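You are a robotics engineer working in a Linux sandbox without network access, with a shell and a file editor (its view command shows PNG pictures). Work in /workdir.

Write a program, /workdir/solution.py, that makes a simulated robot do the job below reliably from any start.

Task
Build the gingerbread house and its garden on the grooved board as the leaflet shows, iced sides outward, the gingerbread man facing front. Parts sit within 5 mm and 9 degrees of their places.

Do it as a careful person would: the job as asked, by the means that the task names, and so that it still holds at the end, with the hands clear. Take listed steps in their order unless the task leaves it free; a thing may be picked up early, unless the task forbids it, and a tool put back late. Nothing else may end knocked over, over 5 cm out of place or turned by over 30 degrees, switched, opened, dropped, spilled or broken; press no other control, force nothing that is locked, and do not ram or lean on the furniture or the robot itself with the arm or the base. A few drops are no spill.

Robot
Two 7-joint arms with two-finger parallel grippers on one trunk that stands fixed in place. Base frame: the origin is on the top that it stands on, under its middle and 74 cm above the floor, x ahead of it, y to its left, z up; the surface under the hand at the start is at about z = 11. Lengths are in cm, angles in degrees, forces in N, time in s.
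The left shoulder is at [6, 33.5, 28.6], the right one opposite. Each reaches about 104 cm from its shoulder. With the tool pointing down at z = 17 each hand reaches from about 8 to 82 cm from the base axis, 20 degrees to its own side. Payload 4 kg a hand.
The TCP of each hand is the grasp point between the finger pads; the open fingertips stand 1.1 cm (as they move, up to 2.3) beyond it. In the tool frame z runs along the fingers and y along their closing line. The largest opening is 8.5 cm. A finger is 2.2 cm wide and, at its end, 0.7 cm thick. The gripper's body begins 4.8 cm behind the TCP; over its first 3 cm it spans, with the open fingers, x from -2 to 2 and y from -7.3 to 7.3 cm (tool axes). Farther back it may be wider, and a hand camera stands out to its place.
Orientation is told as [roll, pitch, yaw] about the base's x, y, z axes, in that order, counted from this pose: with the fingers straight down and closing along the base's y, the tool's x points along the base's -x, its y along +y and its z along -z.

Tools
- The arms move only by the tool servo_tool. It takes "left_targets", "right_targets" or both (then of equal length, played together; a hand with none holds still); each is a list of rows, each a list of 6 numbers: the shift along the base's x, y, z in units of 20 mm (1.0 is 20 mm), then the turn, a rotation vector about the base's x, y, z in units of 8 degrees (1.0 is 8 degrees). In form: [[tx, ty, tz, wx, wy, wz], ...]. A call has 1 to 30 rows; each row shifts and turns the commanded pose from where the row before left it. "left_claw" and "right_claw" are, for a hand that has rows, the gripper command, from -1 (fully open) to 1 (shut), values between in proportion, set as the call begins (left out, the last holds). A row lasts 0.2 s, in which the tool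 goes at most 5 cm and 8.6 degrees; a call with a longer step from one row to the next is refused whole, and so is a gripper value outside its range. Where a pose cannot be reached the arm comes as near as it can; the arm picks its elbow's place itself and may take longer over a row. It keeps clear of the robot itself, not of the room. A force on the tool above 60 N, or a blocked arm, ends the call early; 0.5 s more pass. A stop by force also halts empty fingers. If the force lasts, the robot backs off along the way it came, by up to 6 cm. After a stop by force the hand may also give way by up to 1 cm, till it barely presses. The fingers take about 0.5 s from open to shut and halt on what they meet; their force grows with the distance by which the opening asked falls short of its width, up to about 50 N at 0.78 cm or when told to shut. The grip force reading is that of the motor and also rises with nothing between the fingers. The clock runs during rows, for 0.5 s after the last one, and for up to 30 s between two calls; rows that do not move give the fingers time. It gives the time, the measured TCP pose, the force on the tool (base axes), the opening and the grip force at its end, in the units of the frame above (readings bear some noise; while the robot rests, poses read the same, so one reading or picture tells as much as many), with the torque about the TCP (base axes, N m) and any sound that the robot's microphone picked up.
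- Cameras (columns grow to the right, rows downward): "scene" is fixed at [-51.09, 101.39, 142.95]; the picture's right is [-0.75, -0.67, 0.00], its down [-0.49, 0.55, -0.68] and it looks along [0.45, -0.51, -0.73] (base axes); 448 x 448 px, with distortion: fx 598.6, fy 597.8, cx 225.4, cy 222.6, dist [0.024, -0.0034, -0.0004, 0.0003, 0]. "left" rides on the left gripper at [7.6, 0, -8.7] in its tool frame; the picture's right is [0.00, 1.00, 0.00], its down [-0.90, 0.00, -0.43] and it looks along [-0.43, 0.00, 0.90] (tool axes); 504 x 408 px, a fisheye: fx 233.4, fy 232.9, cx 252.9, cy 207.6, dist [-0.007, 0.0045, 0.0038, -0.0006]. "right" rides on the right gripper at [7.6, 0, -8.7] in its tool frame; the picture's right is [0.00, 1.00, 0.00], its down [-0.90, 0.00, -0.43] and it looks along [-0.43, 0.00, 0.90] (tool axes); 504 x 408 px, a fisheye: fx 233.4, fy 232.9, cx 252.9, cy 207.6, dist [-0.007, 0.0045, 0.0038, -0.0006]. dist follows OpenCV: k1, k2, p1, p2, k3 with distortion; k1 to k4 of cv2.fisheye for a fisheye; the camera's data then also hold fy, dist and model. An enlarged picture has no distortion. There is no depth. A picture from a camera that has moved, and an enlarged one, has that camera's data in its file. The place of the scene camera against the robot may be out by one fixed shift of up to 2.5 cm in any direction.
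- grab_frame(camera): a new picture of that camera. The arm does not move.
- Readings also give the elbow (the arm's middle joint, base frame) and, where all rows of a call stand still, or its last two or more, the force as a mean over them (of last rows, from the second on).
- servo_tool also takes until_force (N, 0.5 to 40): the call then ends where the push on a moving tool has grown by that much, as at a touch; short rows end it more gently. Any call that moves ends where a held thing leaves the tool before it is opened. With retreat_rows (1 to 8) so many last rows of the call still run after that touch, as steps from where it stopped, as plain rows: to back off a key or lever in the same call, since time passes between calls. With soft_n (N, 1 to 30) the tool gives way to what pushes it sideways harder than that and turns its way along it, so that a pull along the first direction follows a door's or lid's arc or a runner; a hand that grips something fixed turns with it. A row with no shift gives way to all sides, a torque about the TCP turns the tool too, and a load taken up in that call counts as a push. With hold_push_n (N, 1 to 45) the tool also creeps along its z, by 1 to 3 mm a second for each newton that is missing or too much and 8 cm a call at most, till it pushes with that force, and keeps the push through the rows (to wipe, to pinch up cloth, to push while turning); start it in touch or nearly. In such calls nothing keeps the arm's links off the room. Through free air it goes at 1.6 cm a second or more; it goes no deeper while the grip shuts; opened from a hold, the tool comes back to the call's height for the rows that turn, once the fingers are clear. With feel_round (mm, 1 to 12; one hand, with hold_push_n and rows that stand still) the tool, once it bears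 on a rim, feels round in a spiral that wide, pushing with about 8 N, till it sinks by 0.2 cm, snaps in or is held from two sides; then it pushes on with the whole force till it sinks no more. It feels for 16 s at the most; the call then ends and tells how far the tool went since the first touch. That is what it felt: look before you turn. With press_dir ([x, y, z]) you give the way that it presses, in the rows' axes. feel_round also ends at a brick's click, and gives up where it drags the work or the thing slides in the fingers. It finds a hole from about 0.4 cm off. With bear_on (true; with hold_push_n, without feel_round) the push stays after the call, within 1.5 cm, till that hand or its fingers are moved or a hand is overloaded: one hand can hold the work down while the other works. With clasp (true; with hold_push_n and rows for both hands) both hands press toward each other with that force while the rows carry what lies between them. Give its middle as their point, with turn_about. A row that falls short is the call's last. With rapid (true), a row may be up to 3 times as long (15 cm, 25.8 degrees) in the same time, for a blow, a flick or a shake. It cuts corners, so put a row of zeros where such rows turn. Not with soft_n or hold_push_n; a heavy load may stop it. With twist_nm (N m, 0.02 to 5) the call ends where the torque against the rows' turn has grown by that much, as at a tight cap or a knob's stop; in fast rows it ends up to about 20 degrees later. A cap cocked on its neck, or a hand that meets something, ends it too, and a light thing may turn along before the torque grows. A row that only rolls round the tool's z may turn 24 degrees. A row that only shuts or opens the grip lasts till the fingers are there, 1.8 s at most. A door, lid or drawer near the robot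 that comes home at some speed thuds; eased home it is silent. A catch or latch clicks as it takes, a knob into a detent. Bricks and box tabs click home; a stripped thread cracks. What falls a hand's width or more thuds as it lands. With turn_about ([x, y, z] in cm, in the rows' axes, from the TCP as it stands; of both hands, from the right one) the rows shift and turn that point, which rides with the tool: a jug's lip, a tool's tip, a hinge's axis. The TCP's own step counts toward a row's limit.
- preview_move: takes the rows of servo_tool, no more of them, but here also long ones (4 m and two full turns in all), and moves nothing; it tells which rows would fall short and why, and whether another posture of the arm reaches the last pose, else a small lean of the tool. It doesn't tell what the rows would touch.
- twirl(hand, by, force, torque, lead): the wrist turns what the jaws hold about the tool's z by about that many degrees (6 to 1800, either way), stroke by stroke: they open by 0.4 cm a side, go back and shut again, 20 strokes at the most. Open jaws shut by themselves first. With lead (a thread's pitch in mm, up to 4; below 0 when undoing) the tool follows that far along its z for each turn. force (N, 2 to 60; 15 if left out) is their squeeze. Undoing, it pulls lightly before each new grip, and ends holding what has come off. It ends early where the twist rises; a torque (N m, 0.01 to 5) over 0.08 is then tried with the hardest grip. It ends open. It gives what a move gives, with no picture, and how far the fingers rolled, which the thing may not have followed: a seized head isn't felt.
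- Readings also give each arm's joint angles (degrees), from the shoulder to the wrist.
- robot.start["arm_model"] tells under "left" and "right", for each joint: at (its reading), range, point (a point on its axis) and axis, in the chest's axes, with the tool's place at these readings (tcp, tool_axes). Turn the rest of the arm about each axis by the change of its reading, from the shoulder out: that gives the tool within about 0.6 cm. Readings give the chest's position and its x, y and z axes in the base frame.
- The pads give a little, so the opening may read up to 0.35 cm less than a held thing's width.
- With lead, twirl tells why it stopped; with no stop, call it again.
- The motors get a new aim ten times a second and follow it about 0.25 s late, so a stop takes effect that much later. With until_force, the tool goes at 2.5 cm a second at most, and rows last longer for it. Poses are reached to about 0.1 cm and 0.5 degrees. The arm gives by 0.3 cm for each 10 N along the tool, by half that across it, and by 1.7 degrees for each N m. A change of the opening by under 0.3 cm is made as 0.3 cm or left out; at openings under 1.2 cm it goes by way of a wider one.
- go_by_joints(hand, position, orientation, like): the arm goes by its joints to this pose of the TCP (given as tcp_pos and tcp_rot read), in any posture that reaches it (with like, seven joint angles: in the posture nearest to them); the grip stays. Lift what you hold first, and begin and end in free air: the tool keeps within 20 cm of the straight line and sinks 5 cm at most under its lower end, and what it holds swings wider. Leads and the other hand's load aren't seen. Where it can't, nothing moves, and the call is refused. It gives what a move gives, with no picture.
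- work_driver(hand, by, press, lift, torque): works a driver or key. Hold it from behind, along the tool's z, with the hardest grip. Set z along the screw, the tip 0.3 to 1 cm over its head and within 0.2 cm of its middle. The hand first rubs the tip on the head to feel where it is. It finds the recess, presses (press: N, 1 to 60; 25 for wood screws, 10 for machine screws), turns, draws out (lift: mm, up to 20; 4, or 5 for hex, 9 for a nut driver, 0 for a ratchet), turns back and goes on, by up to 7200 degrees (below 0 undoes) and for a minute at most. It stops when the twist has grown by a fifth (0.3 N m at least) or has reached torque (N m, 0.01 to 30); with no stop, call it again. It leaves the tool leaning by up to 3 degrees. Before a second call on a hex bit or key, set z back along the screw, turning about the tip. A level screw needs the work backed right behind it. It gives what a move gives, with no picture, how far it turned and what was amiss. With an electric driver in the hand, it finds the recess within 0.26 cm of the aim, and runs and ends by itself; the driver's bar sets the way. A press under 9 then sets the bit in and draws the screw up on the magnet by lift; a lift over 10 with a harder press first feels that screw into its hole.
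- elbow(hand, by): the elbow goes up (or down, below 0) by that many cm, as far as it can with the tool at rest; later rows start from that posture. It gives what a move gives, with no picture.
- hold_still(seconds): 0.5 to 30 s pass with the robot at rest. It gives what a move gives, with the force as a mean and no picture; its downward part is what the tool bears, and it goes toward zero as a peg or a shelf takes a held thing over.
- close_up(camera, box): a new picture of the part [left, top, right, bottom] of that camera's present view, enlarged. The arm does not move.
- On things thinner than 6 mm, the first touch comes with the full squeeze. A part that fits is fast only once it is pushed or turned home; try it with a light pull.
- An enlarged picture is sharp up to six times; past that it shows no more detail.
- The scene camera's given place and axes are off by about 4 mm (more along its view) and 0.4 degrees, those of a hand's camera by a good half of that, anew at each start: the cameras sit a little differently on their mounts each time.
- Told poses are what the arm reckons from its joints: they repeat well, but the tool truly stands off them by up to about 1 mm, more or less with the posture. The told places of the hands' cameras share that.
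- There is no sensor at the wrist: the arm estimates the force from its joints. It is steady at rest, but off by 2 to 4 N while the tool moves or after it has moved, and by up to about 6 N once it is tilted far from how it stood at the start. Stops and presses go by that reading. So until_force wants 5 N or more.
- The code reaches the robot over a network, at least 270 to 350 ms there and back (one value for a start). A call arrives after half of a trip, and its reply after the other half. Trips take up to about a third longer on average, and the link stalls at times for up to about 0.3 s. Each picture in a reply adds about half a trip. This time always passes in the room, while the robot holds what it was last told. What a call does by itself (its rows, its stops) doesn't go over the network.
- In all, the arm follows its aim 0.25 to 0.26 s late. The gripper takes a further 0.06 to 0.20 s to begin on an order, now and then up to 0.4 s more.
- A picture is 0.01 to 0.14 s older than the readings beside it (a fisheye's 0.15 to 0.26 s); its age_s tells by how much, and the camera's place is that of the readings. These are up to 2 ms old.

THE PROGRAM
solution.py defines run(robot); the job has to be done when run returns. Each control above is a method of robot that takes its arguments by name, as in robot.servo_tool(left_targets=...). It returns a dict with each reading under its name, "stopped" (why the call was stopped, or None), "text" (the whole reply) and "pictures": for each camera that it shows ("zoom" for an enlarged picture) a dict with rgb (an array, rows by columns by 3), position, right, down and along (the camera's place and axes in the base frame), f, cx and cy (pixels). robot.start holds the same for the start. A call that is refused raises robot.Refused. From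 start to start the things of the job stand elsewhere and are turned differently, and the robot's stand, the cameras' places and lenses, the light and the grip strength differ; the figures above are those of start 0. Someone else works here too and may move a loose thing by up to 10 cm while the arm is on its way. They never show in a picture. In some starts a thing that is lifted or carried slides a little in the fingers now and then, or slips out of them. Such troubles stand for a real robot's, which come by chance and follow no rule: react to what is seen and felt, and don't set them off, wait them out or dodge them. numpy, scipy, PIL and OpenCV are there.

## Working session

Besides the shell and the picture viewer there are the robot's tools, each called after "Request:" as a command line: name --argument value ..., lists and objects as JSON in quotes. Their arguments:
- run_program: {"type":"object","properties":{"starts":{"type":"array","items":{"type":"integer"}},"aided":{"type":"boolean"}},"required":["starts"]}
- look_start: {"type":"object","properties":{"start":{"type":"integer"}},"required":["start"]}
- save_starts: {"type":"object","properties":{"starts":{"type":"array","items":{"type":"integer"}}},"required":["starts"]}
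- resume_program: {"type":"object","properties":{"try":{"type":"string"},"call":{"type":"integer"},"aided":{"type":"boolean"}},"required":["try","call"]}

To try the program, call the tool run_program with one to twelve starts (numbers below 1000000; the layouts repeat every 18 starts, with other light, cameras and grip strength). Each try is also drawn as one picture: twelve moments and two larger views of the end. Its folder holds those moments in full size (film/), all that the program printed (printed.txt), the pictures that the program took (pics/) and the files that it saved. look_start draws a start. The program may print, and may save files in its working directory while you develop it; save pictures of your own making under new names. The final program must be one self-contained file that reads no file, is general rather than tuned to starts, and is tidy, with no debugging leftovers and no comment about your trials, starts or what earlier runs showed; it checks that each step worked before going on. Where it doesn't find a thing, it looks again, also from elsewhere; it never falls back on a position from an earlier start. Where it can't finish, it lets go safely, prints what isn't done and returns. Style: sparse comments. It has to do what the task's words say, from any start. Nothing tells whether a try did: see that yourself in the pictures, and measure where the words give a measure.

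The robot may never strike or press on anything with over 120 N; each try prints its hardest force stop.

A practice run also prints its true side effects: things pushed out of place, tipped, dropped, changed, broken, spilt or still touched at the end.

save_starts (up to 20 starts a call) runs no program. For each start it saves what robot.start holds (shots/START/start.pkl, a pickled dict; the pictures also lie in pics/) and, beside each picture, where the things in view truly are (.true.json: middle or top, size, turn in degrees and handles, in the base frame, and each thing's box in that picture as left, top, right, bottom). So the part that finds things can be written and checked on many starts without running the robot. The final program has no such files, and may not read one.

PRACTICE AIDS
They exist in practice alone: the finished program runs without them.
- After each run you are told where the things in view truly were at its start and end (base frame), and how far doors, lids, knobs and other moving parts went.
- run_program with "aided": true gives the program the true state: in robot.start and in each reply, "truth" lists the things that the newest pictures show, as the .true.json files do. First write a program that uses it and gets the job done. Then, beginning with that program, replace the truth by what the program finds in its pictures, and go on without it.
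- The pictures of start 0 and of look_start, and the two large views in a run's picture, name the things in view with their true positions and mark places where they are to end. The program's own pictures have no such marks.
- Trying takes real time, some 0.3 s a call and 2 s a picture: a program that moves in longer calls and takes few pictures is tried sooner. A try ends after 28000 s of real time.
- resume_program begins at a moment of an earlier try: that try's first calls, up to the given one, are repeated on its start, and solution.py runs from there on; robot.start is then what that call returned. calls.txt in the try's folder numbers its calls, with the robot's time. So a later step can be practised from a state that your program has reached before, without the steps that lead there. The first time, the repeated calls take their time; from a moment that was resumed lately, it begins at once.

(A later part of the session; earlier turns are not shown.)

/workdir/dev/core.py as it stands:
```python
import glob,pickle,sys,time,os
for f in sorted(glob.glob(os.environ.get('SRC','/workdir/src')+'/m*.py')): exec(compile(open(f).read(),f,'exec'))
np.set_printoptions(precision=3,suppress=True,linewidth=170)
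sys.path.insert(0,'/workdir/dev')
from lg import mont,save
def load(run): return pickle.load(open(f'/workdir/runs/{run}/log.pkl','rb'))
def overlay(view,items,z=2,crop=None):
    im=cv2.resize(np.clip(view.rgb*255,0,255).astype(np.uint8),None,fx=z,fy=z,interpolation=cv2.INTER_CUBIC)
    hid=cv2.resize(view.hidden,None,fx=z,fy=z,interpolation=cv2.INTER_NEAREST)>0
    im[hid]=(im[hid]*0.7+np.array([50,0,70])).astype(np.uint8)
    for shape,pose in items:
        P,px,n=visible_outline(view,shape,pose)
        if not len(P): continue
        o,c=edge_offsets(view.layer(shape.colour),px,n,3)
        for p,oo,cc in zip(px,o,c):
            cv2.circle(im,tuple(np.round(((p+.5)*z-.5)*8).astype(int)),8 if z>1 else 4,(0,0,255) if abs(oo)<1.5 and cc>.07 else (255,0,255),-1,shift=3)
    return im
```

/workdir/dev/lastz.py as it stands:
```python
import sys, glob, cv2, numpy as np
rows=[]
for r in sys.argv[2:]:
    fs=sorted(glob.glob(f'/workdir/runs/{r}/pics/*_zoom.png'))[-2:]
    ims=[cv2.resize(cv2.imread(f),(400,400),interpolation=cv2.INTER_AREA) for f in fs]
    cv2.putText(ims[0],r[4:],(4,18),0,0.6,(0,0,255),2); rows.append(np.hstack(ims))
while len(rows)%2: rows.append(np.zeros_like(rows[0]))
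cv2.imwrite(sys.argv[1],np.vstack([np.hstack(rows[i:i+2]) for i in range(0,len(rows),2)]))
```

Request:
run_program --starts '[108,109,110,111,112,113,114,115,116,117,118,119]' --aided false

```text
start 108: the program ran to its end; ended at 737 s after 456 calls; force stops 0; side effects: none; picture: runs/035_start108/film.png
truly, at the start (base frame, cm): grooved board middle [37.9, 1.7, 0.9], turned -91.0 degrees; doorway gable middle [43.5, 28.5, 6.7], turned -90.0 degrees; plain gable middle [43.5, -26.5, 6.7], turned -90.0 degrees; biscuit door middle [38.5, 21.7, 3.1], turned -90.0 degrees; gingerbread man middle [38.5, -20.3, 3.9], turned -90.0 degrees; window wall middle [38.5, 31.7, 4.1], turned -90.0 degrees; lower tree half middle [33.5, 23.9, 4.3], turned -90.0 degrees; upper tree half middle [33.5, 33.1, 4.4], turned -90.0 degrees; biscuit fence middle [28.5, 32.5, 2.5], turned -90.0 degrees; candy post middle [15.1, 23.5, 3.2], turned -112.0 degrees; window wall middle [38.5, -29.7, 4.1], turned -90.0 degrees; lower tree half middle [33.5, -21.9, 4.3], turned -90.0 degrees; upper tree half middle [33.5, -31.1, 4.4], turned -90.0 degrees; biscuit fence middle [28.5, -30.5, 2.5], turned -90.0 degrees; candy post middle [17.4, 8.3, 3.2], turned 29.0 degrees; roof panel middle [36.2, 48.7, 1.3], turned -36.0 degrees
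truly, at the end (base frame, cm): grooved board middle [37.9, 1.7, 0.9], turned -91.0 degrees; doorway gable middle [36.7, 1.8, 6.9], turned -91.0 degrees; plain gable middle [48.1, 1.5, 6.9], turned 89.0 degrees; biscuit door middle [34.5, 4.0, 3.3], turned 179.0 degrees; gingerbread man middle [31.8, -2.3, 4.1], turned -91.0 degrees; window wall middle [42.5, 6.8, 4.3], turned 179.0 degrees; lower tree half middle [33.3, 12.4, 4.5], turned -91.0 degrees; upper tree half middle [33.2, 12.4, 5.8], turned 179.0 degrees; biscuit fence middle [27.2, 10.4, 2.7], turned -91.0 degrees; candy post middle [27.1, -0.8, 3.8], turned -142.0 degrees; window wall middle [42.4, -3.5, 4.3], turned -1.0 degrees; lower tree half middle [32.9, -8.8, 4.5], turned -91.0 degrees; upper tree half middle [32.9, -8.8, 5.8], turned 179.0 degrees; biscuit fence middle [27.0, -6.6, 2.7], turned -91.0 degrees; candy post middle [27.1, 4.6, 3.8], turned 28.0 degrees; roof panel middle [42.4, 5.9, 11.2], turned -91.0 degrees
The house and its garden are built.

start 109: the program ran to its end; ended at 780 s after 456 calls; force stops 0; side effects: none; picture: runs/035_start109/film.png
truly, at the start (base frame, cm): grooved board middle [33.5, 22.1, 0.9], turned -92.0 degrees; doorway gable middle [43.5, 48.5, 6.7], turned -90.0 degrees; plain gable middle [43.5, -6.5, 6.7], turned -90.0 degrees; biscuit door middle [38.5, 41.7, 3.1], turned -90.0 degrees; gingerbread man middle [38.5, -0.3, 3.9], turned -90.0 degrees; window wall middle [38.5, 51.7, 4.1], turned -90.0 degrees; lower tree half middle [33.5, 43.9, 4.3], turned -90.0 degrees; upper tree half middle [33.5, 53.1, 4.4], turned -90.0 degrees; biscuit fence middle [28.5, 52.5, 2.5], turned -90.0 degrees; candy post middle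 [38.5, 60.3, 3.2], turned 134.0 degrees; window wall middle [38.5, -9.7, 4.1], turned -90.0 degrees; lower tree half middle [33.5, -1.9, 4.3], turned -90.0 degrees; upper tree half middle [33.5, -11.1, 4.4], turned -90.0 degrees; biscuit fence middle [28.5, -10.5, 2.5], turned -90.0 degrees; candy post middle [54.4, -4.5, 3.2], turned 85.0 degrees; roof panel middle [14.6, 65.8, 1.3], turned -90.0 degrees
truly, at the end (base frame, cm): grooved board middle [33.5, 22.1, 0.9], turned -92.0 degrees; doorway gable middle [32.3, 22.1, 6.9], turned -91.0 degrees; plain gable middle [43.6, 21.8, 6.9], turned 89.0 degrees; biscuit door middle [30.1, 24.3, 3.3], turned 178.0 degrees; gingerbread man middle [27.4, 18.1, 4.1], turned -91.0 degrees; window wall middle [38.1, 27.1, 4.3], turned 178.0 degrees; lower tree half middle [29.0, 32.8, 4.5], turned -91.0 degrees; upper tree half middle [29.0, 32.7, 5.8], turned 179.0 degrees; biscuit fence middle [22.9, 30.9, 2.7], turned -92.0 degrees; candy post middle [22.7, 25.0, 3.8], turned 42.0 degrees; window wall middle [37.9, 16.8, 4.3], turned -2.0 degrees; lower tree half middle [28.4, 11.6, 4.5], turned -92.0 degrees; upper tree half middle [28.4, 11.6, 5.8], turned 178.0 degrees; biscuit fence middle [22.5, 13.8, 2.7], turned -92.0 degrees; candy post middle [22.6, 19.6, 3.8], turned 51.0 degrees; roof panel middle [38.1, 26.2, 11.2], turned -91.0 degrees
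The house and its garden are built.

start 110: the program ran to its end; ended at 742 s after 454 calls; force stops 0; side effects: none; picture: runs/035_start110/film.png
truly, at the start (base frame, cm): grooved board middle [30.0, 8.5, 0.9], turned -88.0 degrees; doorway gable middle [38.5, 38.5, 6.7], turned -90.0 degrees; plain gable middle [38.5, -16.5, 6.7], turned -90.0 degrees; biscuit door middle [33.5, 31.7, 3.1], turned -90.0 degrees; gingerbread man middle [33.5, -10.3, 3.9], turned -90.0 degrees; window wall middle [33.5, 41.7, 4.1], turned -90.0 degrees; lower tree half middle [28.5, 33.9, 4.3], turned -90.0 degrees; upper tree half middle [28.5, 43.1, 4.4], turned -90.0 degrees; biscuit fence middle [23.5, 42.5, 2.5], turned -90.0 degrees; candy post middle [15.9, 28.8, 3.2], turned -32.0 degrees; window wall middle [33.5, -19.7, 4.1], turned -90.0 degrees; lower tree half middle [28.5, -11.9, 4.3], turned -90.0 degrees; upper tree half middle [28.5, -21.1, 4.4], turned -90.0 degrees; biscuit fence middle [23.5, -20.5, 2.5], turned -90.0 degrees; candy post middle [51.8, -10.8, 3.2], turned -47.0 degrees; roof panel middle [17.9, 59.1, 1.3], turned 146.0 degrees
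truly, at the end (base frame, cm): grooved board middle [30.0, 8.5, 0.9], turned -88.0 degrees; doorway gable middle [28.8, 8.5, 6.9], turned -88.0 degrees; plain gable middle [40.2, 8.8, 6.9], turned 92.0 degrees; biscuit door middle [26.5, 10.6, 3.3], turned -178.0 degrees; gingerbread man middle [24.1, 4.1, 4.1], turned -88.0 degrees; window wall middle [34.4, 13.8, 4.3], turned -178.0 degrees; lower tree half middle [24.9, 19.0, 4.5], turned -88.0 degrees; upper tree half middle [24.9, 19.0, 5.8], turned -178.0 degrees; biscuit fence middle [19.0, 16.8, 2.7], turned 92.0 degrees; candy post middle [19.1, 11.0, 3.8], turned -121.0 degrees; window wall middle [34.7, 3.6, 4.3], turned 2.0 degrees; lower tree half middle [25.5, -2.2, 4.5], turned -88.0 degrees; upper tree half middle [25.6, -2.2, 5.8], turned -179.0 degrees; biscuit fence middle [19.4, -0.3, 2.7], turned -88.0 degrees; candy post middle [19.3, 5.5, 3.8], turned -75.0 degrees; roof panel middle [34.4, 13.0, 11.2], turned 92.0 degrees
The house and its garden are built.

start 111: the program ran to its end; ended at 745 s after 459 calls; force stops 0; side effects: none; picture: runs/035_start111/film.png
truly, at the start (base frame, cm): grooved board middle [33.6, 9.1, 0.9], turned -88.0 degrees; doorway gable middle [43.5, 38.5, 6.7], turned -90.0 degrees; plain gable middle [43.5, -16.5, 6.7], turned -90.0 degrees; biscuit door middle [38.5, 31.7, 3.1], turned -90.0 degrees; gingerbread man middle [38.5, -10.3, 3.9], turned -90.0 degrees; window wall middle [38.5, 41.7, 4.1], turned -90.0 degrees; lower tree half middle [33.5, 33.9, 4.3], turned -90.0 degrees; upper tree half middle [33.5, 43.1, 4.4], turned -90.0 degrees; biscuit fence middle [28.5, 42.5, 2.5], turned -90.0 degrees; candy post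 middle [45.9, 28.2, 3.2], turned -32.0 degrees; window wall middle [38.5, -19.7, 4.1], turned -90.0 degrees; lower tree half middle [33.5, -11.9, 4.3], turned -90.0 degrees; upper tree half middle [33.5, -21.1, 4.4], turned -90.0 degrees; biscuit fence middle [28.5, -20.5, 2.5], turned -90.0 degrees; candy post middle [55.7, -16.7, 3.2], turned -8.0 degrees; roof panel middle [33.7, 59.6, 1.3], turned 75.0 degrees
truly, at the end (base frame, cm): grooved board middle [33.6, 9.1, 0.9], turned -88.0 degrees; doorway gable middle [32.4, 9.1, 6.9], turned -88.0 degrees; plain gable middle [43.7, 9.5, 6.9], turned 92.0 degrees; biscuit door middle [30.0, 11.3, 3.3], turned -178.0 degrees; gingerbread man middle [27.7, 4.7, 4.1], turned -87.0 degrees; window wall middle [37.9, 14.4, 4.3], turned -178.0 degrees; lower tree half middle [28.4, 19.6, 4.5], turned -88.0 degrees; upper tree half middle [28.3, 19.6, 5.8], turned -178.0 degrees; biscuit fence middle [22.5, 17.3, 2.7], turned 92.0 degrees; candy post middle [22.7, 11.5, 3.8], turned -88.0 degrees; window wall middle [38.3, 4.1, 4.3], turned 2.0 degrees; lower tree half middle [29.1, -1.6, 4.5], turned -89.0 degrees; upper tree half middle [29.1, -1.6, 5.8], turned -178.0 degrees; biscuit fence middle [23.0, 0.3, 2.7], turned -88.0 degrees; candy post middle [22.8, 6.1, 3.8], turned 54.0 degrees; roof panel middle [37.9, 13.6, 11.2], turned 92.0 degrees
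The house and its garden are built.

start 112: the program ran to its end; ended at 762 s after 457 calls; force stops 0; side effects: none; picture: runs/035_start112/film.png
truly, at the start (base frame, cm): grooved board middle [33.6, 13.5, 0.9], turned -90.0 degrees; doorway gable middle [43.5, 38.5, 6.7], turned -90.0 degrees; plain gable middle [43.5, -16.5, 6.7], turned -90.0 degrees; biscuit door middle [38.5, 31.7, 3.1], turned -90.0 degrees; gingerbread man middle [38.5, -10.3, 3.9], turned -90.0 degrees; window wall middle [38.5, 41.7, 4.1], turned -90.0 degrees; lower tree half middle [33.5, 33.9, 4.3], turned -90.0 degrees; upper tree half middle [33.5, 43.1, 4.4], turned -90.0 degrees; biscuit fence middle [28.5, 42.5, 2.5], turned -90.0 degrees; candy post middle [15.6, 46.3, 3.2], turned -4.0 degrees; window wall middle [38.5, -19.7, 4.1], turned -90.0 degrees; lower tree half middle [33.5, -11.9, 4.3], turned -90.0 degrees; upper tree half middle [33.5, -21.1, 4.4], turned -90.0 degrees; biscuit fence middle [28.5, -20.5, 2.5], turned -90.0 degrees; candy post middle [31.3, -6.1, 3.2], turned -27.0 degrees; roof panel middle [36.0, 61.5, 1.3], turned -15.0 degrees
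truly, at the end (base frame, cm): grooved board middle [33.6, 13.5, 0.9], turned -90.0 degrees; doorway gable middle [32.5, 13.4, 6.9], turned -90.0 degrees; plain gable middle [43.8, 13.5, 6.9], turned 90.0 degrees; biscuit door middle [30.2, 15.7, 3.3], turned -180.0 degrees; gingerbread man middle [27.6, 9.3, 4.1], turned -90.0 degrees; window wall middle [38.1, 18.6, 4.3], turned -180.0 degrees; lower tree half middle [28.8, 24.0, 4.5], turned -89.0 degrees; upper tree half middle [28.8, 24.0, 5.8], turned -180.0 degrees; biscuit fence middle [22.7, 22.0, 2.7], turned 90.0 degrees; candy post middle [22.8, 16.1, 3.8], turned 177.0 degrees; window wall middle [38.2, 8.3, 4.3], turned 0.0 degrees; lower tree half middle [28.9, 2.9, 4.5], turned -90.0 degrees; upper tree half middle [28.9, 2.8, 5.8], turned -179.0 degrees; biscuit fence middle [22.8, 4.9, 2.7], turned -90.0 degrees; candy post middle [22.8, 10.7, 3.8], turned -23.0 degrees; roof panel middle [38.0, 17.8, 11.2], turned -90.0 degrees
The house and its garden are built.

start 113: the program ran to its end; ended at 784 s after 460 calls; force stops 0; side effects: none; picture: runs/035_start113/film.png
truly, at the start (base frame, cm): grooved board middle [32.6, 12.4, 0.9], turned -84.0 degrees; doorway gable middle [43.5, 38.5, 6.7], turned -90.0 degrees; plain gable middle [43.5, -16.5, 6.7], turned -90.0 degrees; biscuit door middle [38.5, 31.7, 3.1], turned -90.0 degrees; gingerbread man middle [38.5, -10.3, 3.9], turned -90.0 degrees; window wall middle [38.5, 41.7, 4.1], turned -90.0 degrees; lower tree half middle [33.5, 33.9, 4.3], turned -90.0 degrees; upper tree half middle [33.5, 43.1, 4.4], turned -90.0 degrees; biscuit fence middle [28.5, 42.5, 2.5], turned -90.0 degrees; candy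 post middle [42.4, 48.9, 3.2], turned -118.0 degrees; window wall middle [38.5, -19.7, 4.1], turned -90.0 degrees; lower tree half middle [33.5, -11.9, 4.3], turned -90.0 degrees; upper tree half middle [33.5, -21.1, 4.4], turned -90.0 degrees; biscuit fence middle [28.5, -20.5, 2.5], turned -90.0 degrees; candy post middle [14.5, -14.1, 3.2], turned -88.0 degrees; roof panel middle [39.2, 61.2, 1.3], turned 44.0 degrees
truly, at the end (base frame, cm): grooved board middle [32.6, 12.4, 0.9], turned -84.0 degrees; doorway gable middle [31.4, 12.2, 6.9], turned -84.0 degrees; plain gable middle [42.7, 13.3, 6.9], turned 96.0 degrees; biscuit door middle [29.0, 14.3, 3.3], turned -174.0 degrees; gingerbread man middle [27.0, 7.6, 4.1], turned -84.0 degrees; window wall middle [36.5, 17.9, 4.3], turned -174.0 degrees; lower tree half middle [26.8, 22.5, 4.5], turned -85.0 degrees; upper tree half middle [26.8, 22.5, 5.8], turned -174.0 degrees; biscuit fence middle [21.1, 19.8, 2.7], turned 96.0 degrees; candy post middle [21.5, 14.0, 3.8], turned 156.0 degrees; window wall middle [37.6, 7.7, 4.3], turned 5.0 degrees; lower tree half middle [28.8, 1.4, 4.5], turned -85.0 degrees; upper tree half middle [28.9, 1.4, 5.8], turned -175.0 degrees; biscuit fence middle [22.6, 2.8, 2.7], turned -84.0 degrees; candy post middle [22.1, 8.6, 3.8], turned -112.0 degrees; roof panel middle [36.7, 17.1, 11.2], turned -84.0 degrees
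The house and its garden are built.

start 114: the program ran to its end; ended at 773 s after 457 calls; force stops 0; side effects: none; picture: runs/035_start114/film.png
truly, at the start (base frame, cm): grooved board middle [25.0, -0.6, 0.9], turned -90.0 degrees; doorway gable middle [33.5, 28.5, 6.7], turned -90.0 degrees; plain gable middle [33.5, -26.5, 6.7], turned -90.0 degrees; biscuit door middle [28.5, 21.7, 3.1], turned -90.0 degrees; gingerbread man middle [28.5, -20.3, 3.9], turned -90.0 degrees; window wall middle [28.5, 31.7, 4.1], turned -90.0 degrees; lower tree half middle [23.5, 23.9, 4.3], turned -90.0 degrees; upper tree half middle [23.5, 33.1, 4.4], turned -90.0 degrees; biscuit fence middle [18.5, 32.5, 2.5], turned -90.0 degrees; candy post middle [37.3, 24.1, 3.2], turned 34.0 degrees; window wall middle [28.5, -29.7, 4.1], turned -90.0 degrees; lower tree half middle [23.5, -21.9, 4.3], turned -90.0 degrees; upper tree half middle [23.5, -31.1, 4.4], turned -90.0 degrees; biscuit fence middle [18.5, -30.5, 2.5], turned -90.0 degrees; candy post middle [55.6, -36.1, 3.2], turned 45.0 degrees; roof panel middle [11.2, 47.3, 1.3], turned -120.0 degrees
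truly, at the end (base frame, cm): grooved board middle [25.0, -0.6, 0.9], turned -90.0 degrees; doorway gable middle [23.8, -0.6, 6.9], turned -90.0 degrees; plain gable middle [35.2, -0.6, 6.9], turned 90.0 degrees; biscuit door middle [21.6, 1.6, 3.3], turned -180.0 degrees; gingerbread man middle [19.0, -4.8, 4.1], turned -90.0 degrees; window wall middle [29.6, 4.6, 4.3], turned -180.0 degrees; lower tree half middle [20.2, 10.0, 4.5], turned -90.0 degrees; upper tree half middle [20.2, -11.2, 5.8], turned 180.0 degrees; biscuit fence middle [14.2, -9.1, 2.7], turned 90.0 degrees; candy post middle [14.2, 2.2, 3.8], turned -26.0 degrees; window wall middle [29.6, -5.7, 4.3], turned 0.0 degrees; lower tree half middle [20.2, -11.2, 4.5], turned -90.0 degrees; upper tree half middle [20.2, 10.0, 5.8], turned -179.0 degrees; biscuit fence middle [14.2, 8.0, 2.7], turned 90.0 degrees; candy post middle [14.2, -3.3, 3.8], turned 135.0 degrees; roof panel middle [29.3, 3.7, 11.2], turned 90.0 degrees
The house and its garden are built.

start 115: the program ran to its end; ended at 1058 s after 565 calls; force stops 0; side effects: none; picture: runs/035_start115/film.png
truly, at the start (base frame, cm): grooved board middle [21.3, -6.1, 0.9], turned -89.0 degrees; doorway gable middle [28.5, 23.5, 6.7], turned -90.0 degrees; plain gable middle [28.5, -31.5, 6.7], turned -90.0 degrees; biscuit door middle [23.5, 16.7, 3.1], turned -90.0 degrees; gingerbread man middle [23.5, -25.3, 3.9], turned -90.0 degrees; window wall middle [23.5, 26.7, 4.1], turned -90.0 degrees; lower tree half middle [18.5, 18.9, 4.3], turned -90.0 degrees; upper tree half middle [18.5, 28.1, 4.4], turned -90.0 degrees; biscuit fence middle [13.5, 27.5, 2.5], turned -90.0 degrees; candy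 post middle [2.9, 7.4, 3.2], turned -44.0 degrees; window wall middle [23.5, -34.7, 4.1], turned -90.0 degrees; lower tree half middle [18.5, -26.9, 4.3], turned -90.0 degrees; upper tree half middle [18.5, -36.1, 4.4], turned -90.0 degrees; biscuit fence middle [13.5, -35.5, 2.5], turned -90.0 degrees; candy post middle [34.3, -25.1, 3.2], turned 109.0 degrees; roof panel middle [32.8, 43.2, 1.3], turned 102.0 degrees
truly, at the end (base frame, cm): grooved board middle [21.3, -6.1, 0.9], turned -89.0 degrees; doorway gable middle [20.1, -6.2, 6.9], turned -89.0 degrees; plain gable middle [31.4, -5.9, 6.9], turned 91.0 degrees; biscuit door middle [17.8, -4.0, 3.3], turned -179.0 degrees; gingerbread man middle [15.4, -10.4, 4.1], turned -89.0 degrees; window wall middle [25.9, -11.2, 4.3], turned 2.0 degrees; lower tree half middle [16.2, 4.4, 4.5], turned -89.0 degrees; upper tree half middle [16.7, -16.8, 5.8], turned 1.0 degrees; biscuit fence middle [10.7, -14.9, 2.7], turned 91.0 degrees; candy post middle [10.4, -3.7, 3.8], turned 170.0 degrees; window wall middle [25.7, -0.9, 4.3], turned -179.0 degrees; lower tree half middle [16.7, -16.8, 4.5], turned -89.0 degrees; upper tree half middle [16.2, 4.4, 5.8], turned -179.0 degrees; biscuit fence middle [10.2, 2.2, 2.7], turned -89.0 degrees; candy post middle [10.6, -9.1, 3.8], turned 171.0 degrees; roof panel middle [25.9, -10.3, 11.2], turned -89.0 degrees
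The house and its garden are built.

start 116: the program ran to its end; ended at 865 s after 505 calls; force stops 0; side effects: none; picture: runs/035_start116/film.png
truly, at the start (base frame, cm): grooved board middle [33.6, 8.8, 0.9], turned -90.0 degrees; doorway gable middle [43.5, 38.5, 6.7], turned -90.0 degrees; plain gable middle [43.5, -16.5, 6.7], turned -90.0 degrees; biscuit door middle [38.5, 31.7, 3.1], turned -90.0 degrees; gingerbread man middle [38.5, -10.3, 3.9], turned -90.0 degrees; window wall middle [38.5, 41.7, 4.1], turned -90.0 degrees; lower tree half middle [33.5, 33.9, 4.3], turned -90.0 degrees; upper tree half middle [33.5, 43.1, 4.4], turned -90.0 degrees; biscuit fence middle [28.5, 42.5, 2.5], turned -90.0 degrees; candy post middle [15.4, 39.8, 3.2], turned 168.0 degrees; window wall middle [38.5, -19.7, 4.1], turned -90.0 degrees; lower tree half middle [33.5, -11.9, 4.3], turned -90.0 degrees; upper tree half middle [33.5, -21.1, 4.4], turned -90.0 degrees; biscuit fence middle [28.5, -20.5, 2.5], turned -90.0 degrees; candy post middle [21.4, -9.0, 3.2], turned 32.0 degrees; roof panel middle [27.4, 60.8, 1.3], turned -65.0 degrees
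truly, at the end (base frame, cm): grooved board middle [33.6, 8.8, 0.9], turned -90.0 degrees; doorway gable middle [32.5, 8.8, 6.9], turned -90.0 degrees; plain gable middle [43.8, 8.8, 6.9], turned 90.0 degrees; biscuit door middle [30.3, 11.0, 3.3], turned -179.0 degrees; gingerbread man middle [27.7, 4.6, 4.1], turned -90.0 degrees; window wall middle [38.1, 14.0, 4.3], turned -180.0 degrees; lower tree half middle [28.8, 19.4, 4.5], turned -90.0 degrees; upper tree half middle [28.8, 19.4, 5.8], turned -180.0 degrees; biscuit fence middle [22.8, 17.3, 2.7], turned 90.0 degrees; candy post middle [22.9, 11.5, 3.8], turned 17.0 degrees; window wall middle [38.2, 3.7, 4.3], turned 0.0 degrees; lower tree half middle [28.9, -1.8, 4.5], turned -90.0 degrees; upper tree half middle [28.9, -1.8, 5.8], turned -180.0 degrees; biscuit fence middle [22.9, 0.2, 2.7], turned -90.0 degrees; candy post middle [22.8, 6.0, 3.8], turned 34.0 degrees; roof panel middle [38.1, 13.1, 11.2], turned -90.0 degrees
The house and its garden are built.

start 117: the program ran to its end; ended at 741 s after 451 calls; force stops 0; side effects: none; picture: runs/035_start117/film.png
truly, at the start (base frame, cm): grooved board middle [37.5, 11.2, 0.9], turned -94.0 degrees; doorway gable middle [43.5, 38.5, 6.7], turned -90.0 degrees; plain gable middle [43.5, -16.5, 6.7], turned -90.0 degrees; biscuit door middle [38.5, 31.7, 3.1], turned -90.0 degrees; gingerbread man middle [38.5, -10.3, 3.9], turned -90.0 degrees; window wall middle [38.5, 41.7, 4.1], turned -90.0 degrees; lower tree half middle [33.5, 33.9, 4.3], turned -90.0 degrees; upper tree half middle [33.5, 43.1, 4.4], turned -90.0 degrees; biscuit fence middle [28.5, 42.5, 2.5], turned -90.0 degrees; candy post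 middle [53.0, 41.1, 3.2], turned 45.0 degrees; window wall middle [38.5, -19.7, 4.1], turned -90.0 degrees; lower tree half middle [33.5, -11.9, 4.3], turned -90.0 degrees; upper tree half middle [33.5, -21.1, 4.4], turned -90.0 degrees; biscuit fence middle [28.5, -20.5, 2.5], turned -90.0 degrees; candy post middle [47.3, -7.2, 3.2], turned 42.0 degrees; roof panel middle [14.4, 48.8, 1.3], turned 145.0 degrees
truly, at the end (base frame, cm): grooved board middle [37.5, 11.2, 0.9], turned -94.0 degrees; doorway gable middle [36.3, 11.3, 6.9], turned -94.0 degrees; plain gable middle [47.6, 10.5, 6.9], turned 86.0 degrees; biscuit door middle [34.2, 13.6, 3.3], turned 176.0 degrees; gingerbread man middle [31.2, 7.4, 4.1], turned -94.0 degrees; window wall middle [42.4, 16.0, 4.3], turned 176.0 degrees; lower tree half middle [33.4, 22.1, 4.5], turned -94.0 degrees; upper tree half middle [33.4, 22.1, 5.8], turned 176.0 degrees; biscuit fence middle [27.3, 20.4, 2.7], turned 86.0 degrees; candy post middle [26.9, 14.6, 3.8], turned -18.0 degrees; window wall middle [41.7, 5.7, 4.3], turned -4.0 degrees; lower tree half middle [32.0, 1.0, 4.5], turned -94.0 degrees; upper tree half middle [32.0, 1.0, 5.8], turned 176.0 degrees; biscuit fence middle [26.2, 3.4, 2.7], turned -94.0 degrees; candy post middle [26.6, 9.2, 3.8], turned 68.0 degrees; roof panel middle [42.3, 15.2, 11.2], turned 86.0 degrees
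The house and its garden are built.

start 118: the program ran to its end; ended at 768 s after 468 calls; force stops 0; side effects: none; picture: runs/035_start118/film.png
truly, at the start (base frame, cm): grooved board middle [32.7, 0.8, 0.9], turned -95.0 degrees; doorway gable middle [38.5, 28.5, 6.7], turned -90.0 degrees; plain gable middle [38.5, -26.5, 6.7], turned -90.0 degrees; biscuit door middle [33.5, 21.7, 3.1], turned -90.0 degrees; gingerbread man middle [33.5, -20.3, 3.9], turned -90.0 degrees; window wall middle [33.5, 31.7, 4.1], turned -90.0 degrees; lower tree half middle [28.5, 23.9, 4.3], turned -90.0 degrees; upper tree half middle [28.5, 33.1, 4.4], turned -90.0 degrees; biscuit fence middle [23.5, 32.5, 2.5], turned -90.0 degrees; candy post middle [42.3, 21.9, 3.2], turned -157.0 degrees; window wall middle [33.5, -29.7, 4.1], turned -90.0 degrees; lower tree half middle [28.5, -21.9, 4.3], turned -90.0 degrees; upper tree half middle [28.5, -31.1, 4.4], turned -90.0 degrees; biscuit fence middle [23.5, -30.5, 2.5], turned -90.0 degrees; candy post middle [11.8, -13.0, 3.2], turned -120.0 degrees; roof panel middle [33.4, 47.0, 1.3], turned -111.0 degrees
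truly, at the end (base frame, cm): grooved board middle [32.7, 0.8, 0.9], turned -95.0 degrees; doorway gable middle [31.5, 0.9, 6.9], turned -95.0 degrees; plain gable middle [42.8, -0.1, 6.9], turned 85.0 degrees; biscuit door middle [29.5, 3.3, 3.3], turned 175.0 degrees; gingerbread man middle [26.3, -2.8, 4.1], turned -95.0 degrees; window wall middle [37.7, 5.6, 4.3], turned 175.0 degrees; lower tree half middle [28.8, 11.8, 4.5], turned -95.0 degrees; upper tree half middle [28.8, 11.8, 5.8], turned 175.0 degrees; biscuit fence middle [22.6, 10.2, 2.7], turned -95.0 degrees; candy post middle [22.1, 4.4, 3.8], turned 168.0 degrees; lower tree half middle [27.0, -9.3, 4.5], turned -95.0 degrees; upper tree half middle [27.0, -9.3, 5.8], turned 175.0 degrees; biscuit fence middle [21.2, -6.8, 2.7], turned -95.0 degrees; candy post middle [21.7, -1.0, 3.8], turned -125.0 degrees; roof panel middle [37.5, 4.7, 11.2], turned -95.0 degrees; roof panel middle [36.7, -3.9, 11.2], turned 85.0 degrees
The house and its garden are built.

start 119: the program ran to its end; ended at 747 s after 453 calls; force stops 0; side effects: none; picture: runs/035_start119/film.png
truly, at the start (base frame, cm): grooved board middle [37.4, 6.7, 0.9], turned -97.0 degrees; doorway gable middle [43.5, 33.5, 6.7], turned -90.0 degrees; plain gable middle [43.5, -21.5, 6.7], turned -90.0 degrees; biscuit door middle [38.5, 26.7, 3.1], turned -90.0 degrees; gingerbread man middle [38.5, -15.3, 3.9], turned -90.0 degrees; window wall middle [38.5, 36.7, 4.1], turned -90.0 degrees; lower tree half middle [33.5, 28.9, 4.3], turned -90.0 degrees; upper tree half middle [33.5, 38.1, 4.4], turned -90.0 degrees; biscuit fence middle [28.5, 37.5, 2.5], turned -90.0 degrees; candy post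 middle [50.5, 37.4, 3.2], turned 50.0 degrees; window wall middle [38.5, -24.7, 4.1], turned -90.0 degrees; lower tree half middle [33.5, -16.9, 4.3], turned -90.0 degrees; upper tree half middle [33.5, -26.1, 4.4], turned -90.0 degrees; biscuit fence middle [28.5, -25.5, 2.5], turned -90.0 degrees; candy post middle [43.1, -34.5, 3.2], turned 72.0 degrees; roof panel middle [21.0, 53.2, 1.3], turned 104.0 degrees
truly, at the end (base frame, cm): grooved board middle [37.4, 6.7, 0.9], turned -97.0 degrees; doorway gable middle [36.2, 6.8, 6.9], turned -97.0 degrees; plain gable middle [47.5, 5.4, 6.9], turned 83.0 degrees; biscuit door middle [34.3, 9.2, 3.3], turned 173.0 degrees; gingerbread man middle [30.9, 3.2, 4.1], turned -97.0 degrees; window wall middle [42.5, 11.2, 4.3], turned 173.0 degrees; lower tree half middle [33.9, 17.8, 4.5], turned -97.0 degrees; upper tree half middle [33.8, 17.8, 5.8], turned 173.0 degrees; biscuit fence middle [27.7, 16.4, 2.7], turned 83.0 degrees; candy post middle [27.0, 10.6, 3.8], turned 13.0 degrees; window wall middle [41.3, 1.0, 4.3], turned -7.0 degrees; lower tree half middle [31.4, -3.3, 4.5], turned -97.0 degrees; upper tree half middle [31.4, -3.3, 5.8], turned 173.0 degrees; biscuit fence middle [25.7, -0.6, 2.7], turned -97.0 degrees; candy post middle [26.4, 5.2, 3.8], turned 126.0 degrees; roof panel middle [42.4, 10.4, 11.2], turned 83.0 degrees
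The house and its garden are built.
```

```bash
cd /workdir; head -3 dev/e028.txt; cat dev/ends.py; cat dev/fin.py | head -40; grep -c elbow runs/035_*/calls.txt; grep -c go_by_joints runs/035_*/calls.txt
```

```text
102: board 32.5 2.3 0.9 -85.3; dg 31.4 2.2 6.9 -85; pg 42.6 3.1 6.9 95; door 28.9 4.2 3.3 -176; man 26.9 -2.4 4.1 -86; wall 36.6 7.8 4.3 -175; lt 26.8 12.4 4.5 -85; ut 26.8 12.4 5.8 -175; fence 21.0 9.9 2.7 -85; post 21.5 4.1 3.8 0; wall 37.5 -2.4 4.3 4; lt 28.6 -8.7 4.5 -85; ut 28.7 -8.7 5.8 -176; fence 22.5 -7.1 2.7 -85; post 21.9 -1.3 3.8 0; roof 36.5 6.9 11.2 -85
103: board 28.7 -3.5 0.9 -91; dg 27.5 -3.5 6.9 -91; pg 38.9 -3.7 6.9 89; door 25.4 -1.2 3.3 179; man 22.6 -7.6 4.1 -91; wall 33.4 1.5 4.3 179; lt 24.1 7.2 4.5 -91; ut 24.1 7.2 5.8 -1; fence 18.1 5.3 2.7 -91; post 18.0 -0.5 3.8 0; lt 23.7 -14.0 4.5 -92; ut 23.7 -13.9 5.8 -2; fence 17.7 -11.8 2.7 -91; post 17.9 -6.0 3.8 0; roof 33.1 -7.9 11.2 -91; roof 33.3 0.7 11.2 -91
104: board 21.2 -4.8 0.9 -88; dg 20.0 -4.8 6.9 -88; pg 31.4 -4.5 6.9 92; door 17.7 -2.7 3.3 -178; man 15.3 -9.2 4.1 -88; wall 25.9 -9.8 4.3 2; lt 16.0 5.6 4.5 -88; ut 16.7 -15.5 5.8 3; fence 10.1 3.3 2.7 92; post 10.3 -2.5 3.8 0; lt 16.8 -15.6 4.5 -88; ut 16.1 5.7 5.8 -178; fence 10.7 -13.7 2.7 -88; post 10.5 -7.9 3.8 0; roof 25.3 -0.4 11.2 92; roof 26.1 -8.9 11.2 -88
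import sys, numpy as np
NOM={'pg':([(0,10.14,6.875,180)],360),'dg':([(0,-1.14,6.875,0)],360),'wall':([(s*5.15,4.5,4.31,s*90) for s in(-1,1)],360),'door':([(-2.2,-3.39,3.25,90)],180),
'man':([(4.2,-6,4.1,0)],360),'lt':([(s*10.6,-4.8,4.5,0) for s in(-1,1)],180),'ut':([(s*10.6,-4.8,5.85,90) for s in(-1,1)],180),
'fence':([(s*8.5,-10.8,2.7,0) for s in(-1,1)],180),'post':([(s*2.7,-10.8,3.75,0) for s in(-1,1)],1e-6),'roof':([(s*4.3,4.5,11.2,0) for s in(-1,1)],180),'chim':([(0,7.5,14.85,0)],180)}
for line in open(sys.argv[1]):
    n,rest=line.split(':'); items=[(w[0],np.array(w[1:],float)) for w in map(str.split,rest.split(';'))]
    b=items[0][1]; a=np.radians(b[3]); R=np.array([[np.cos(a),np.sin(a)],[-np.sin(a),np.cos(a)]]); out=[]
    for k,v in items[1:]:
        p=np.r_[R@(v[:2]-b[:2]),v[2]]; noms,per=NOM[k]; q=min(noms,key=lambda q:np.linalg.norm(p-q[:3]))
        out.append((np.linalg.norm(p-q[:3]),abs((v[3]-b[3]-q[3]+per/2)%per-per/2),k))
    print(n,len(out),'worst %.2f cm (%s)'%(max(out)[0],max(out)[2]),'worst turn %.0f'%max(o[1] for o in out))
from core import *
import json
B={}
for f in sys.argv[1:]:
    for line in open(f'dev/e{f}.txt'):
        n,rest=line.split(':'); w=rest.split(';')[0].split(); B[f'{f}_start{n}']=shift(float(w[1]),float(w[2]))@turn('z',float(w[4]))
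for run,board in B.items():
    views=[]
    for f in sorted(glob.glob(f'runs/{run}/pics/*_zoom.png'))[-2:]:
        p=json.load(open(f[:-3]+'json')); p['rgb']=cv2.imread(f)[...,::-1]; views.append(View(p))
    parts=[Part(k,board@pl.poses[0],'board') for k in PLACES for pl in PLACES[k]]
    sc=Scene({}); sc.board=board; sc.parts=parts
    for v in views:
        v.hide(sc.part_solids()); s=fit(BOARD,board,[v],[.3,.3,.3,.6,.6,.6],[.8,.5,.3,.15]); v.pose=board@inverse(s.pose)@v.pose
    out=[]
    for p in parts:
        if p.kind in('roof','chimney','wall'):
            s=sc.find_on_board(p,views); m=shift(*p.shape.middle); d=stride(p.pose@m,s.pose@m)
            out.append(f"{p.kind[:4]} {s.found}/{s.expected} {np.linalg.norm(d[:3]):.2f}cm {np.degrees(np.linalg.norm(d[3:])):.1f}d" + (f" {(board[:3,:3].T@d[:3]).round(2)}" if p.kind=='chimney' else ''))
    print(run[9:],' | '.join(out))
runs/035_start108/calls.txt:0
runs/035_start109/calls.txt:0
runs/035_start110/calls.txt:0
runs/035_start111/calls.txt:0
runs/035_start112/calls.txt:0
runs/035_start113/calls.txt:0
runs/035_start114/calls.txt:0
runs/035_start115/calls.txt:0
runs/035_start116/calls.txt:4
runs/035_start117/calls.txt:0
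runs/035_start118/calls.txt:0
runs/035_start119/calls.txt:0
runs/035_start108/calls.txt:4
runs/035_start109/calls.txt:4
runs/035_start110/calls.txt:4
runs/035_start111/calls.txt:4
runs/035_start112/calls.txt:4
runs/035_start113/calls.txt:4
runs/035_start114/calls.txt:4
runs/035_start115/calls.txt:14
runs/035_start116/calls.txt:4
runs/035_start117/calls.txt:4
runs/035_start118/calls.txt:4
runs/035_start119/calls.txt:4
```

```bash
cd /workdir; cat > dev/e035.txt <<'E'
108: board 37.9 1.7 0.9 -91; dg 36.7 1.8 6.9 -91; pg 48.1 1.5 6.9 89; door 34.5 4.0 3.3 179; man 31.8 -2.3 4.1 -91; wall 42.5 6.8 4.3 179; lt 33.3 12.4 4.5 -91; ut 33.2 12.4 5.8 179; fence 27.2 10.4 2.7 -91; post 27.1 -0.8 3.8 0; wall 42.4 -3.5 4.3 -1; lt 32.9 -8.8 4.5 -91; ut 32.9 -8.8 5.8 179; fence 27.0 -6.6 2.7 -91; post 27.1 4.6 3.8 0; roof 42.4 5.9 11.2 -91
109: board 33.5 22.1 0.9 -91.6; dg 32.3 22.1 6.9 -91; pg 43.6 21.8 6.9 89; door 30.1 24.3 3.3 178; man 27.4 18.1 4.1 -91; wall 38.1 27.1 4.3 178; lt 29.0 32.8 4.5 -91; ut 29.0 32.7 5.8 179; fence 22.9 30.9 2.7 -92; post 22.7 25.0 3.8 0; wall 37.9 16.8 4.3 -2; lt 28.4 11.6 4.5 -92; ut 28.4 11.6 5.8 178; fence 22.5 13.8 2.7 -92; post 22.6 19.6 3.8 0; roof 38.1 26.2 11.2 -91
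110: board 30.0 8.5 0.9 -88; dg 28.8 8.5 6.9 -88; pg 40.2 8.8 6.9 92; door 26.5 10.6 3.3 -178; man 24.1 4.1 4.1 -88; wall 34.4 13.8 4.3 -178; lt 24.9 19.0 4.5 -88; ut 24.9 19.0 5.8 -178; fence 19.0 16.8 2.7 92; post 19.1 11.0 3.8 0; wall 34.7 3.6 4.3 2; lt 25.5 -2.2 4.5 -88; ut 25.6 -2.2 5.8 -179; fence 19.4 -0.3 2.7 -88; post 19.3 5.5 3.8 0; roof 34.4 13.0 11.2 92
111: board 33.6 9.1 0.9 -88; dg 32.4 9.1 6.9 -88; pg 43.7 9.5 6.9 92; door 30.0 11.3 3.3 -178; man 27.7 4.7 4.1 -87; wall 37.9 14.4 4.3 -178; lt 28.4 19.6 4.5 -88; ut 28.3 19.6 5.8 -178; fence 22.5 17.3 2.7 92; post 22.7 11.5 3.8 0; wall 38.3 4.1 4.3 2; lt 29.1 -1.6 4.5 -89; ut 29.1 -1.6 5.8 -178; fence 23.0 0.3 2.7 -88; post 22.8 6.1 3.8 0; roof 37.9 13.6 11.2 92
112: board 33.6 13.5 0.9 -90; dg 32.5 13.4 6.9 -90; pg 43.8 13.5 6.9 90; door 30.2 15.7 3.3 -180; man 27.6 9.3 4.1 -90; wall 38.1 18.6 4.3 -180; lt 28.8 24.0 4.5 -89; ut 28.8 24.0 5.8 -180; fence 22.7 22.0 2.7 90; post 22.8 16.1 3.8 0; wall 38.2 8.3 4.3 0; lt 28.9 2.9 4.5 -90; ut 28.9 2.8 5.8 -179; fence 22.8 4.9 2.7 -90; post 22.8 10.7 3.8 0; roof 38.0 17.8 11.2 -90
113: board 32.6 12.4 0.9 -84.4; dg 31.4 12.2 6.9 -84; pg 42.7 13.3 6.9 96; door 29.0 14.3 3.3 -174; man 27.0 7.6 4.1 -84; wall 36.5 17.9 4.3 -174; lt 26.8 22.5 4.5 -85; ut 26.8 22.5 5.8 -174; fence 21.1 19.8 2.7 96; post 21.5 14.0 3.8 0; wall 37.6 7.7 4.3 5; lt 28.8 1.4 4.5 -85; ut 28.9 1.4 5.8 -175; fence 22.6 2.8 2.7 -84; post 22.1 8.6 3.8 0; roof 36.7 17.1 11.2 -84
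114: board 25.0 -0.6 0.9 -90; dg 23.8 -0.6 6.9 -90; pg 35.2 -0.6 6.9 90; door 21.6 1.6 3.3 -180; man 19.0 -4.8 4.1 -90; wall 29.6 4.6 4.3 -180; lt 20.2 10.0 4.5 -90; ut 20.2 -11.2 5.8 180; fence 14.2 -9.1 2.7 90; post 14.2 2.2 3.8 0; wall 29.6 -5.7 4.3 0; lt 20.2 -11.2 4.5 -90; ut 20.2 10.0 5.8 -179; fence 14.2 8.0 2.7 90; post 14.2 -3.3 3.8 0; roof 29.3 3.7 11.2 90
115: board 21.3 -6.1 0.9 -89; dg 20.1 -6.2 6.9 -89; pg 31.4 -5.9 6.9 91; door 17.8 -4.0 3.3 -179; man 15.4 -10.4 4.1 -89; wall 25.9 -11.2 4.3 2; lt 16.2 4.4 4.5 -89; ut 16.7 -16.8 5.8 1; fence 10.7 -14.9 2.7 91; post 10.4 -3.7 3.8 0; wall 25.7 -0.9 4.3 -179; lt 16.7 -16.8 4.5 -89; ut 16.2 4.4 5.8 -179; fence 10.2 2.2 2.7 -89; post 10.6 -9.1 3.8 0; roof 25.9 -10.3 11.2 -89
116: board 33.6 8.8 0.9 -90; dg 32.5 8.8 6.9 -90; pg 43.8 8.8 6.9 90; door 30.3 11.0 3.3 -179; man 27.7 4.6 4.1 -90; wall 38.1 14.0 4.3 -180; lt 28.8 19.4 4.5 -90; ut 28.8 19.4 5.8 -180; fence 22.8 17.3 2.7 90; post 22.9 11.5 3.8 0; wall 38.2 3.7 4.3 0; lt 28.9 -1.8 4.5 -90; ut 28.9 -1.8 5.8 -180; fence 22.9 0.2 2.7 -90; post 22.8 6.0 3.8 0; roof 38.1 13.1 11.2 -90
117: board 37.5 11.2 0.9 -94; dg 36.3 11.3 6.9 -94; pg 47.6 10.5 6.9 86; door 34.2 13.6 3.3 176; man 31.2 7.4 4.1 -94; wall 42.4 16.0 4.3 176; lt 33.4 22.1 4.5 -94; ut 33.4 22.1 5.8 176; fence 27.3 20.4 2.7 86; post 26.9 14.6 3.8 0; wall 41.7 5.7 4.3 -4; lt 32.0 1.0 4.5 -94; ut 32.0 1.0 5.8 176; fence 26.2 3.4 2.7 -94; post 26.6 9.2 3.8 0; roof 42.3 15.2 11.2 86
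118: board 32.7 0.8 0.9 -95; dg 31.5 0.9 6.9 -95; pg 42.8 -0.1 6.9 85; door 29.5 3.3 3.3 175; man 26.3 -2.8 4.1 -95; wall 37.7 5.6 4.3 175; lt 28.8 11.8 4.5 -95; ut 28.8 11.8 5.8 175; fence 22.6 10.2 2.7 -95; post 22.1 4.4 3.8 0; lt 27.0 -9.3 4.5 -95; ut 27.0 -9.3 5.8 175; fence 21.2 -6.8 2.7 -95; post 21.7 -1.0 3.8 0; roof 37.5 4.7 11.2 -95; roof 36.7 -3.9 11.2 85
119: board 37.4 6.7 0.9 -97; dg 36.2 6.8 6.9 -97; pg 47.5 5.4 6.9 83; door 34.3 9.2 3.3 173; man 30.9 3.2 4.1 -97; wall 42.5 11.2 4.3 173; lt 33.9 17.8 4.5 -97; ut 33.8 17.8 5.8 173; fence 27.7 16.4 2.7 83; post 27.0 10.6 3.8 0; wall 41.3 1.0 4.3 -7; lt 31.4 -3.3 4.5 -97; ut 31.4 -3.3 5.8 173; fence 25.7 -0.6 2.7 -97; post 26.4 5.2 3.8 0; roof 42.4 10.4 11.2 83
E
python3 dev/ends.py dev/e035.txt; python3 dev/fin.py 035; python3 dev/lastz.py dev/a.png $(ls runs | grep ^035); grep -n "elbow" runs/035_start116/calls.txt
```

```text
108 15 worst 0.10 cm (dg) worst turn 0
109 15 worst 0.14 cm (ut) worst turn 1
110 15 worst 0.20 cm (fence) worst turn 1
111 15 worst 0.19 cm (door) worst turn 1
112 15 worst 0.15 cm (ut) worst turn 1
113 15 worst 0.12 cm (fence) worst turn 1
114 15 worst 0.20 cm (roof) worst turn 1
115 15 worst 0.15 cm (fence) worst turn 1
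116 15 worst 0.14 cm (fence) worst turn 1
117 15 worst 0.10 cm (post) worst turn 0
118 15 worst 0.11 cm (roof) worst turn 0
119 15 worst 0.19 cm (fence) worst turn 0
108 wall 0/0 0.00cm 0.0d | wall 0/0 0.00cm 0.0d | roof 161/171 0.25cm 1.8d | roof 141/168 0.13cm 1.6d | chim 57/60 0.20cm 1.9d [-0.06  0.04 -0.18]
109 wall 0/0 0.00cm 0.0d | wall 0/0 0.00cm 0.0d | roof 158/166 0.20cm 1.6d | roof 149/165 0.17cm 1.5d | chim 58/60 0.19cm 1.7d [-0.02 -0.06 -0.18]
110 wall 0/0 0.00cm 0.0d | wall 0/0 0.00cm 0.0d | roof 147/165 0.14cm 1.2d | roof 140/165 0.18cm 1.2d | chim 58/60 0.23cm 2.5d [-0.1  -0.   -0.21]
111 wall 0/0 0.00cm 0.0d | wall 0/0 0.00cm 0.0d | roof 181/193 0.11cm 1.1d | roof 146/162 0.18cm 1.5d | chim 53/60 0.24cm 2.2d [-0.08  0.01 -0.22]
112 wall 0/0 0.00cm 0.0d | wall 0/0 0.00cm 0.0d | roof 163/171 0.16cm 1.5d | roof 149/163 0.19cm 1.8d | chim 55/60 0.23cm 2.1d [-0.04 -0.02 -0.23]
113 wall 0/0 0.00cm 0.0d | wall 0/0 0.00cm 0.0d | roof 169/185 0.13cm 1.4d | roof 142/150 0.26cm 1.1d | chim 57/60 0.22cm 2.8d [ 0.11  0.04 -0.18]
114 wall 0/0 0.00cm 0.0d | wall 0/0 0.00cm 0.0d | roof 159/169 0.20cm 1.7d | roof 112/138 0.20cm 1.8d | chim 56/60 0.24cm 3.0d [ 0.11  0.05 -0.2 ]
115 wall 0/0 0.00cm 0.0d | wall 0/0 0.00cm 0.0d | roof 161/171 0.15cm 1.7d | roof 131/166 0.15cm 1.5d | chim 58/60 0.31cm 2.1d [ 0.08 -0.17 -0.25]
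116 wall 0/0 0.00cm 0.0d | wall 0/0 0.00cm 0.0d | roof 160/175 0.23cm 1.5d | roof 147/166 0.18cm 1.5d | chim 56/60 0.20cm 2.1d [-0.04  0.03 -0.2 ]
117 wall 0/0 0.00cm 0.0d | wall 0/0 0.00cm 0.0d | roof 127/168 0.15cm 1.6d | roof 126/162 0.62cm 0.4d | chim 47/60 0.47cm 2.0d [-0.17 -0.22  0.38]
118 wall 0/0 0.00cm 0.0d | wall 0/0 0.00cm 0.0d | roof 177/186 0.16cm 1.4d | roof 137/169 0.19cm 1.5d | chim 56/60 0.21cm 2.4d [ 0.07 -0.07 -0.18]
119 wall 0/0 0.00cm 0.0d | wall 0/0 0.00cm 0.0d | roof 152/162 0.17cm 1.6d | roof 133/163 0.15cm 1.6d | chim 60/60 0.22cm 2.1d [-0.03 -0.01 -0.22]
186:186 309.0 s elbow
194:194 323.6 s elbow
202:202 338.1 s elbow
210:210 352.5 s elbow
```

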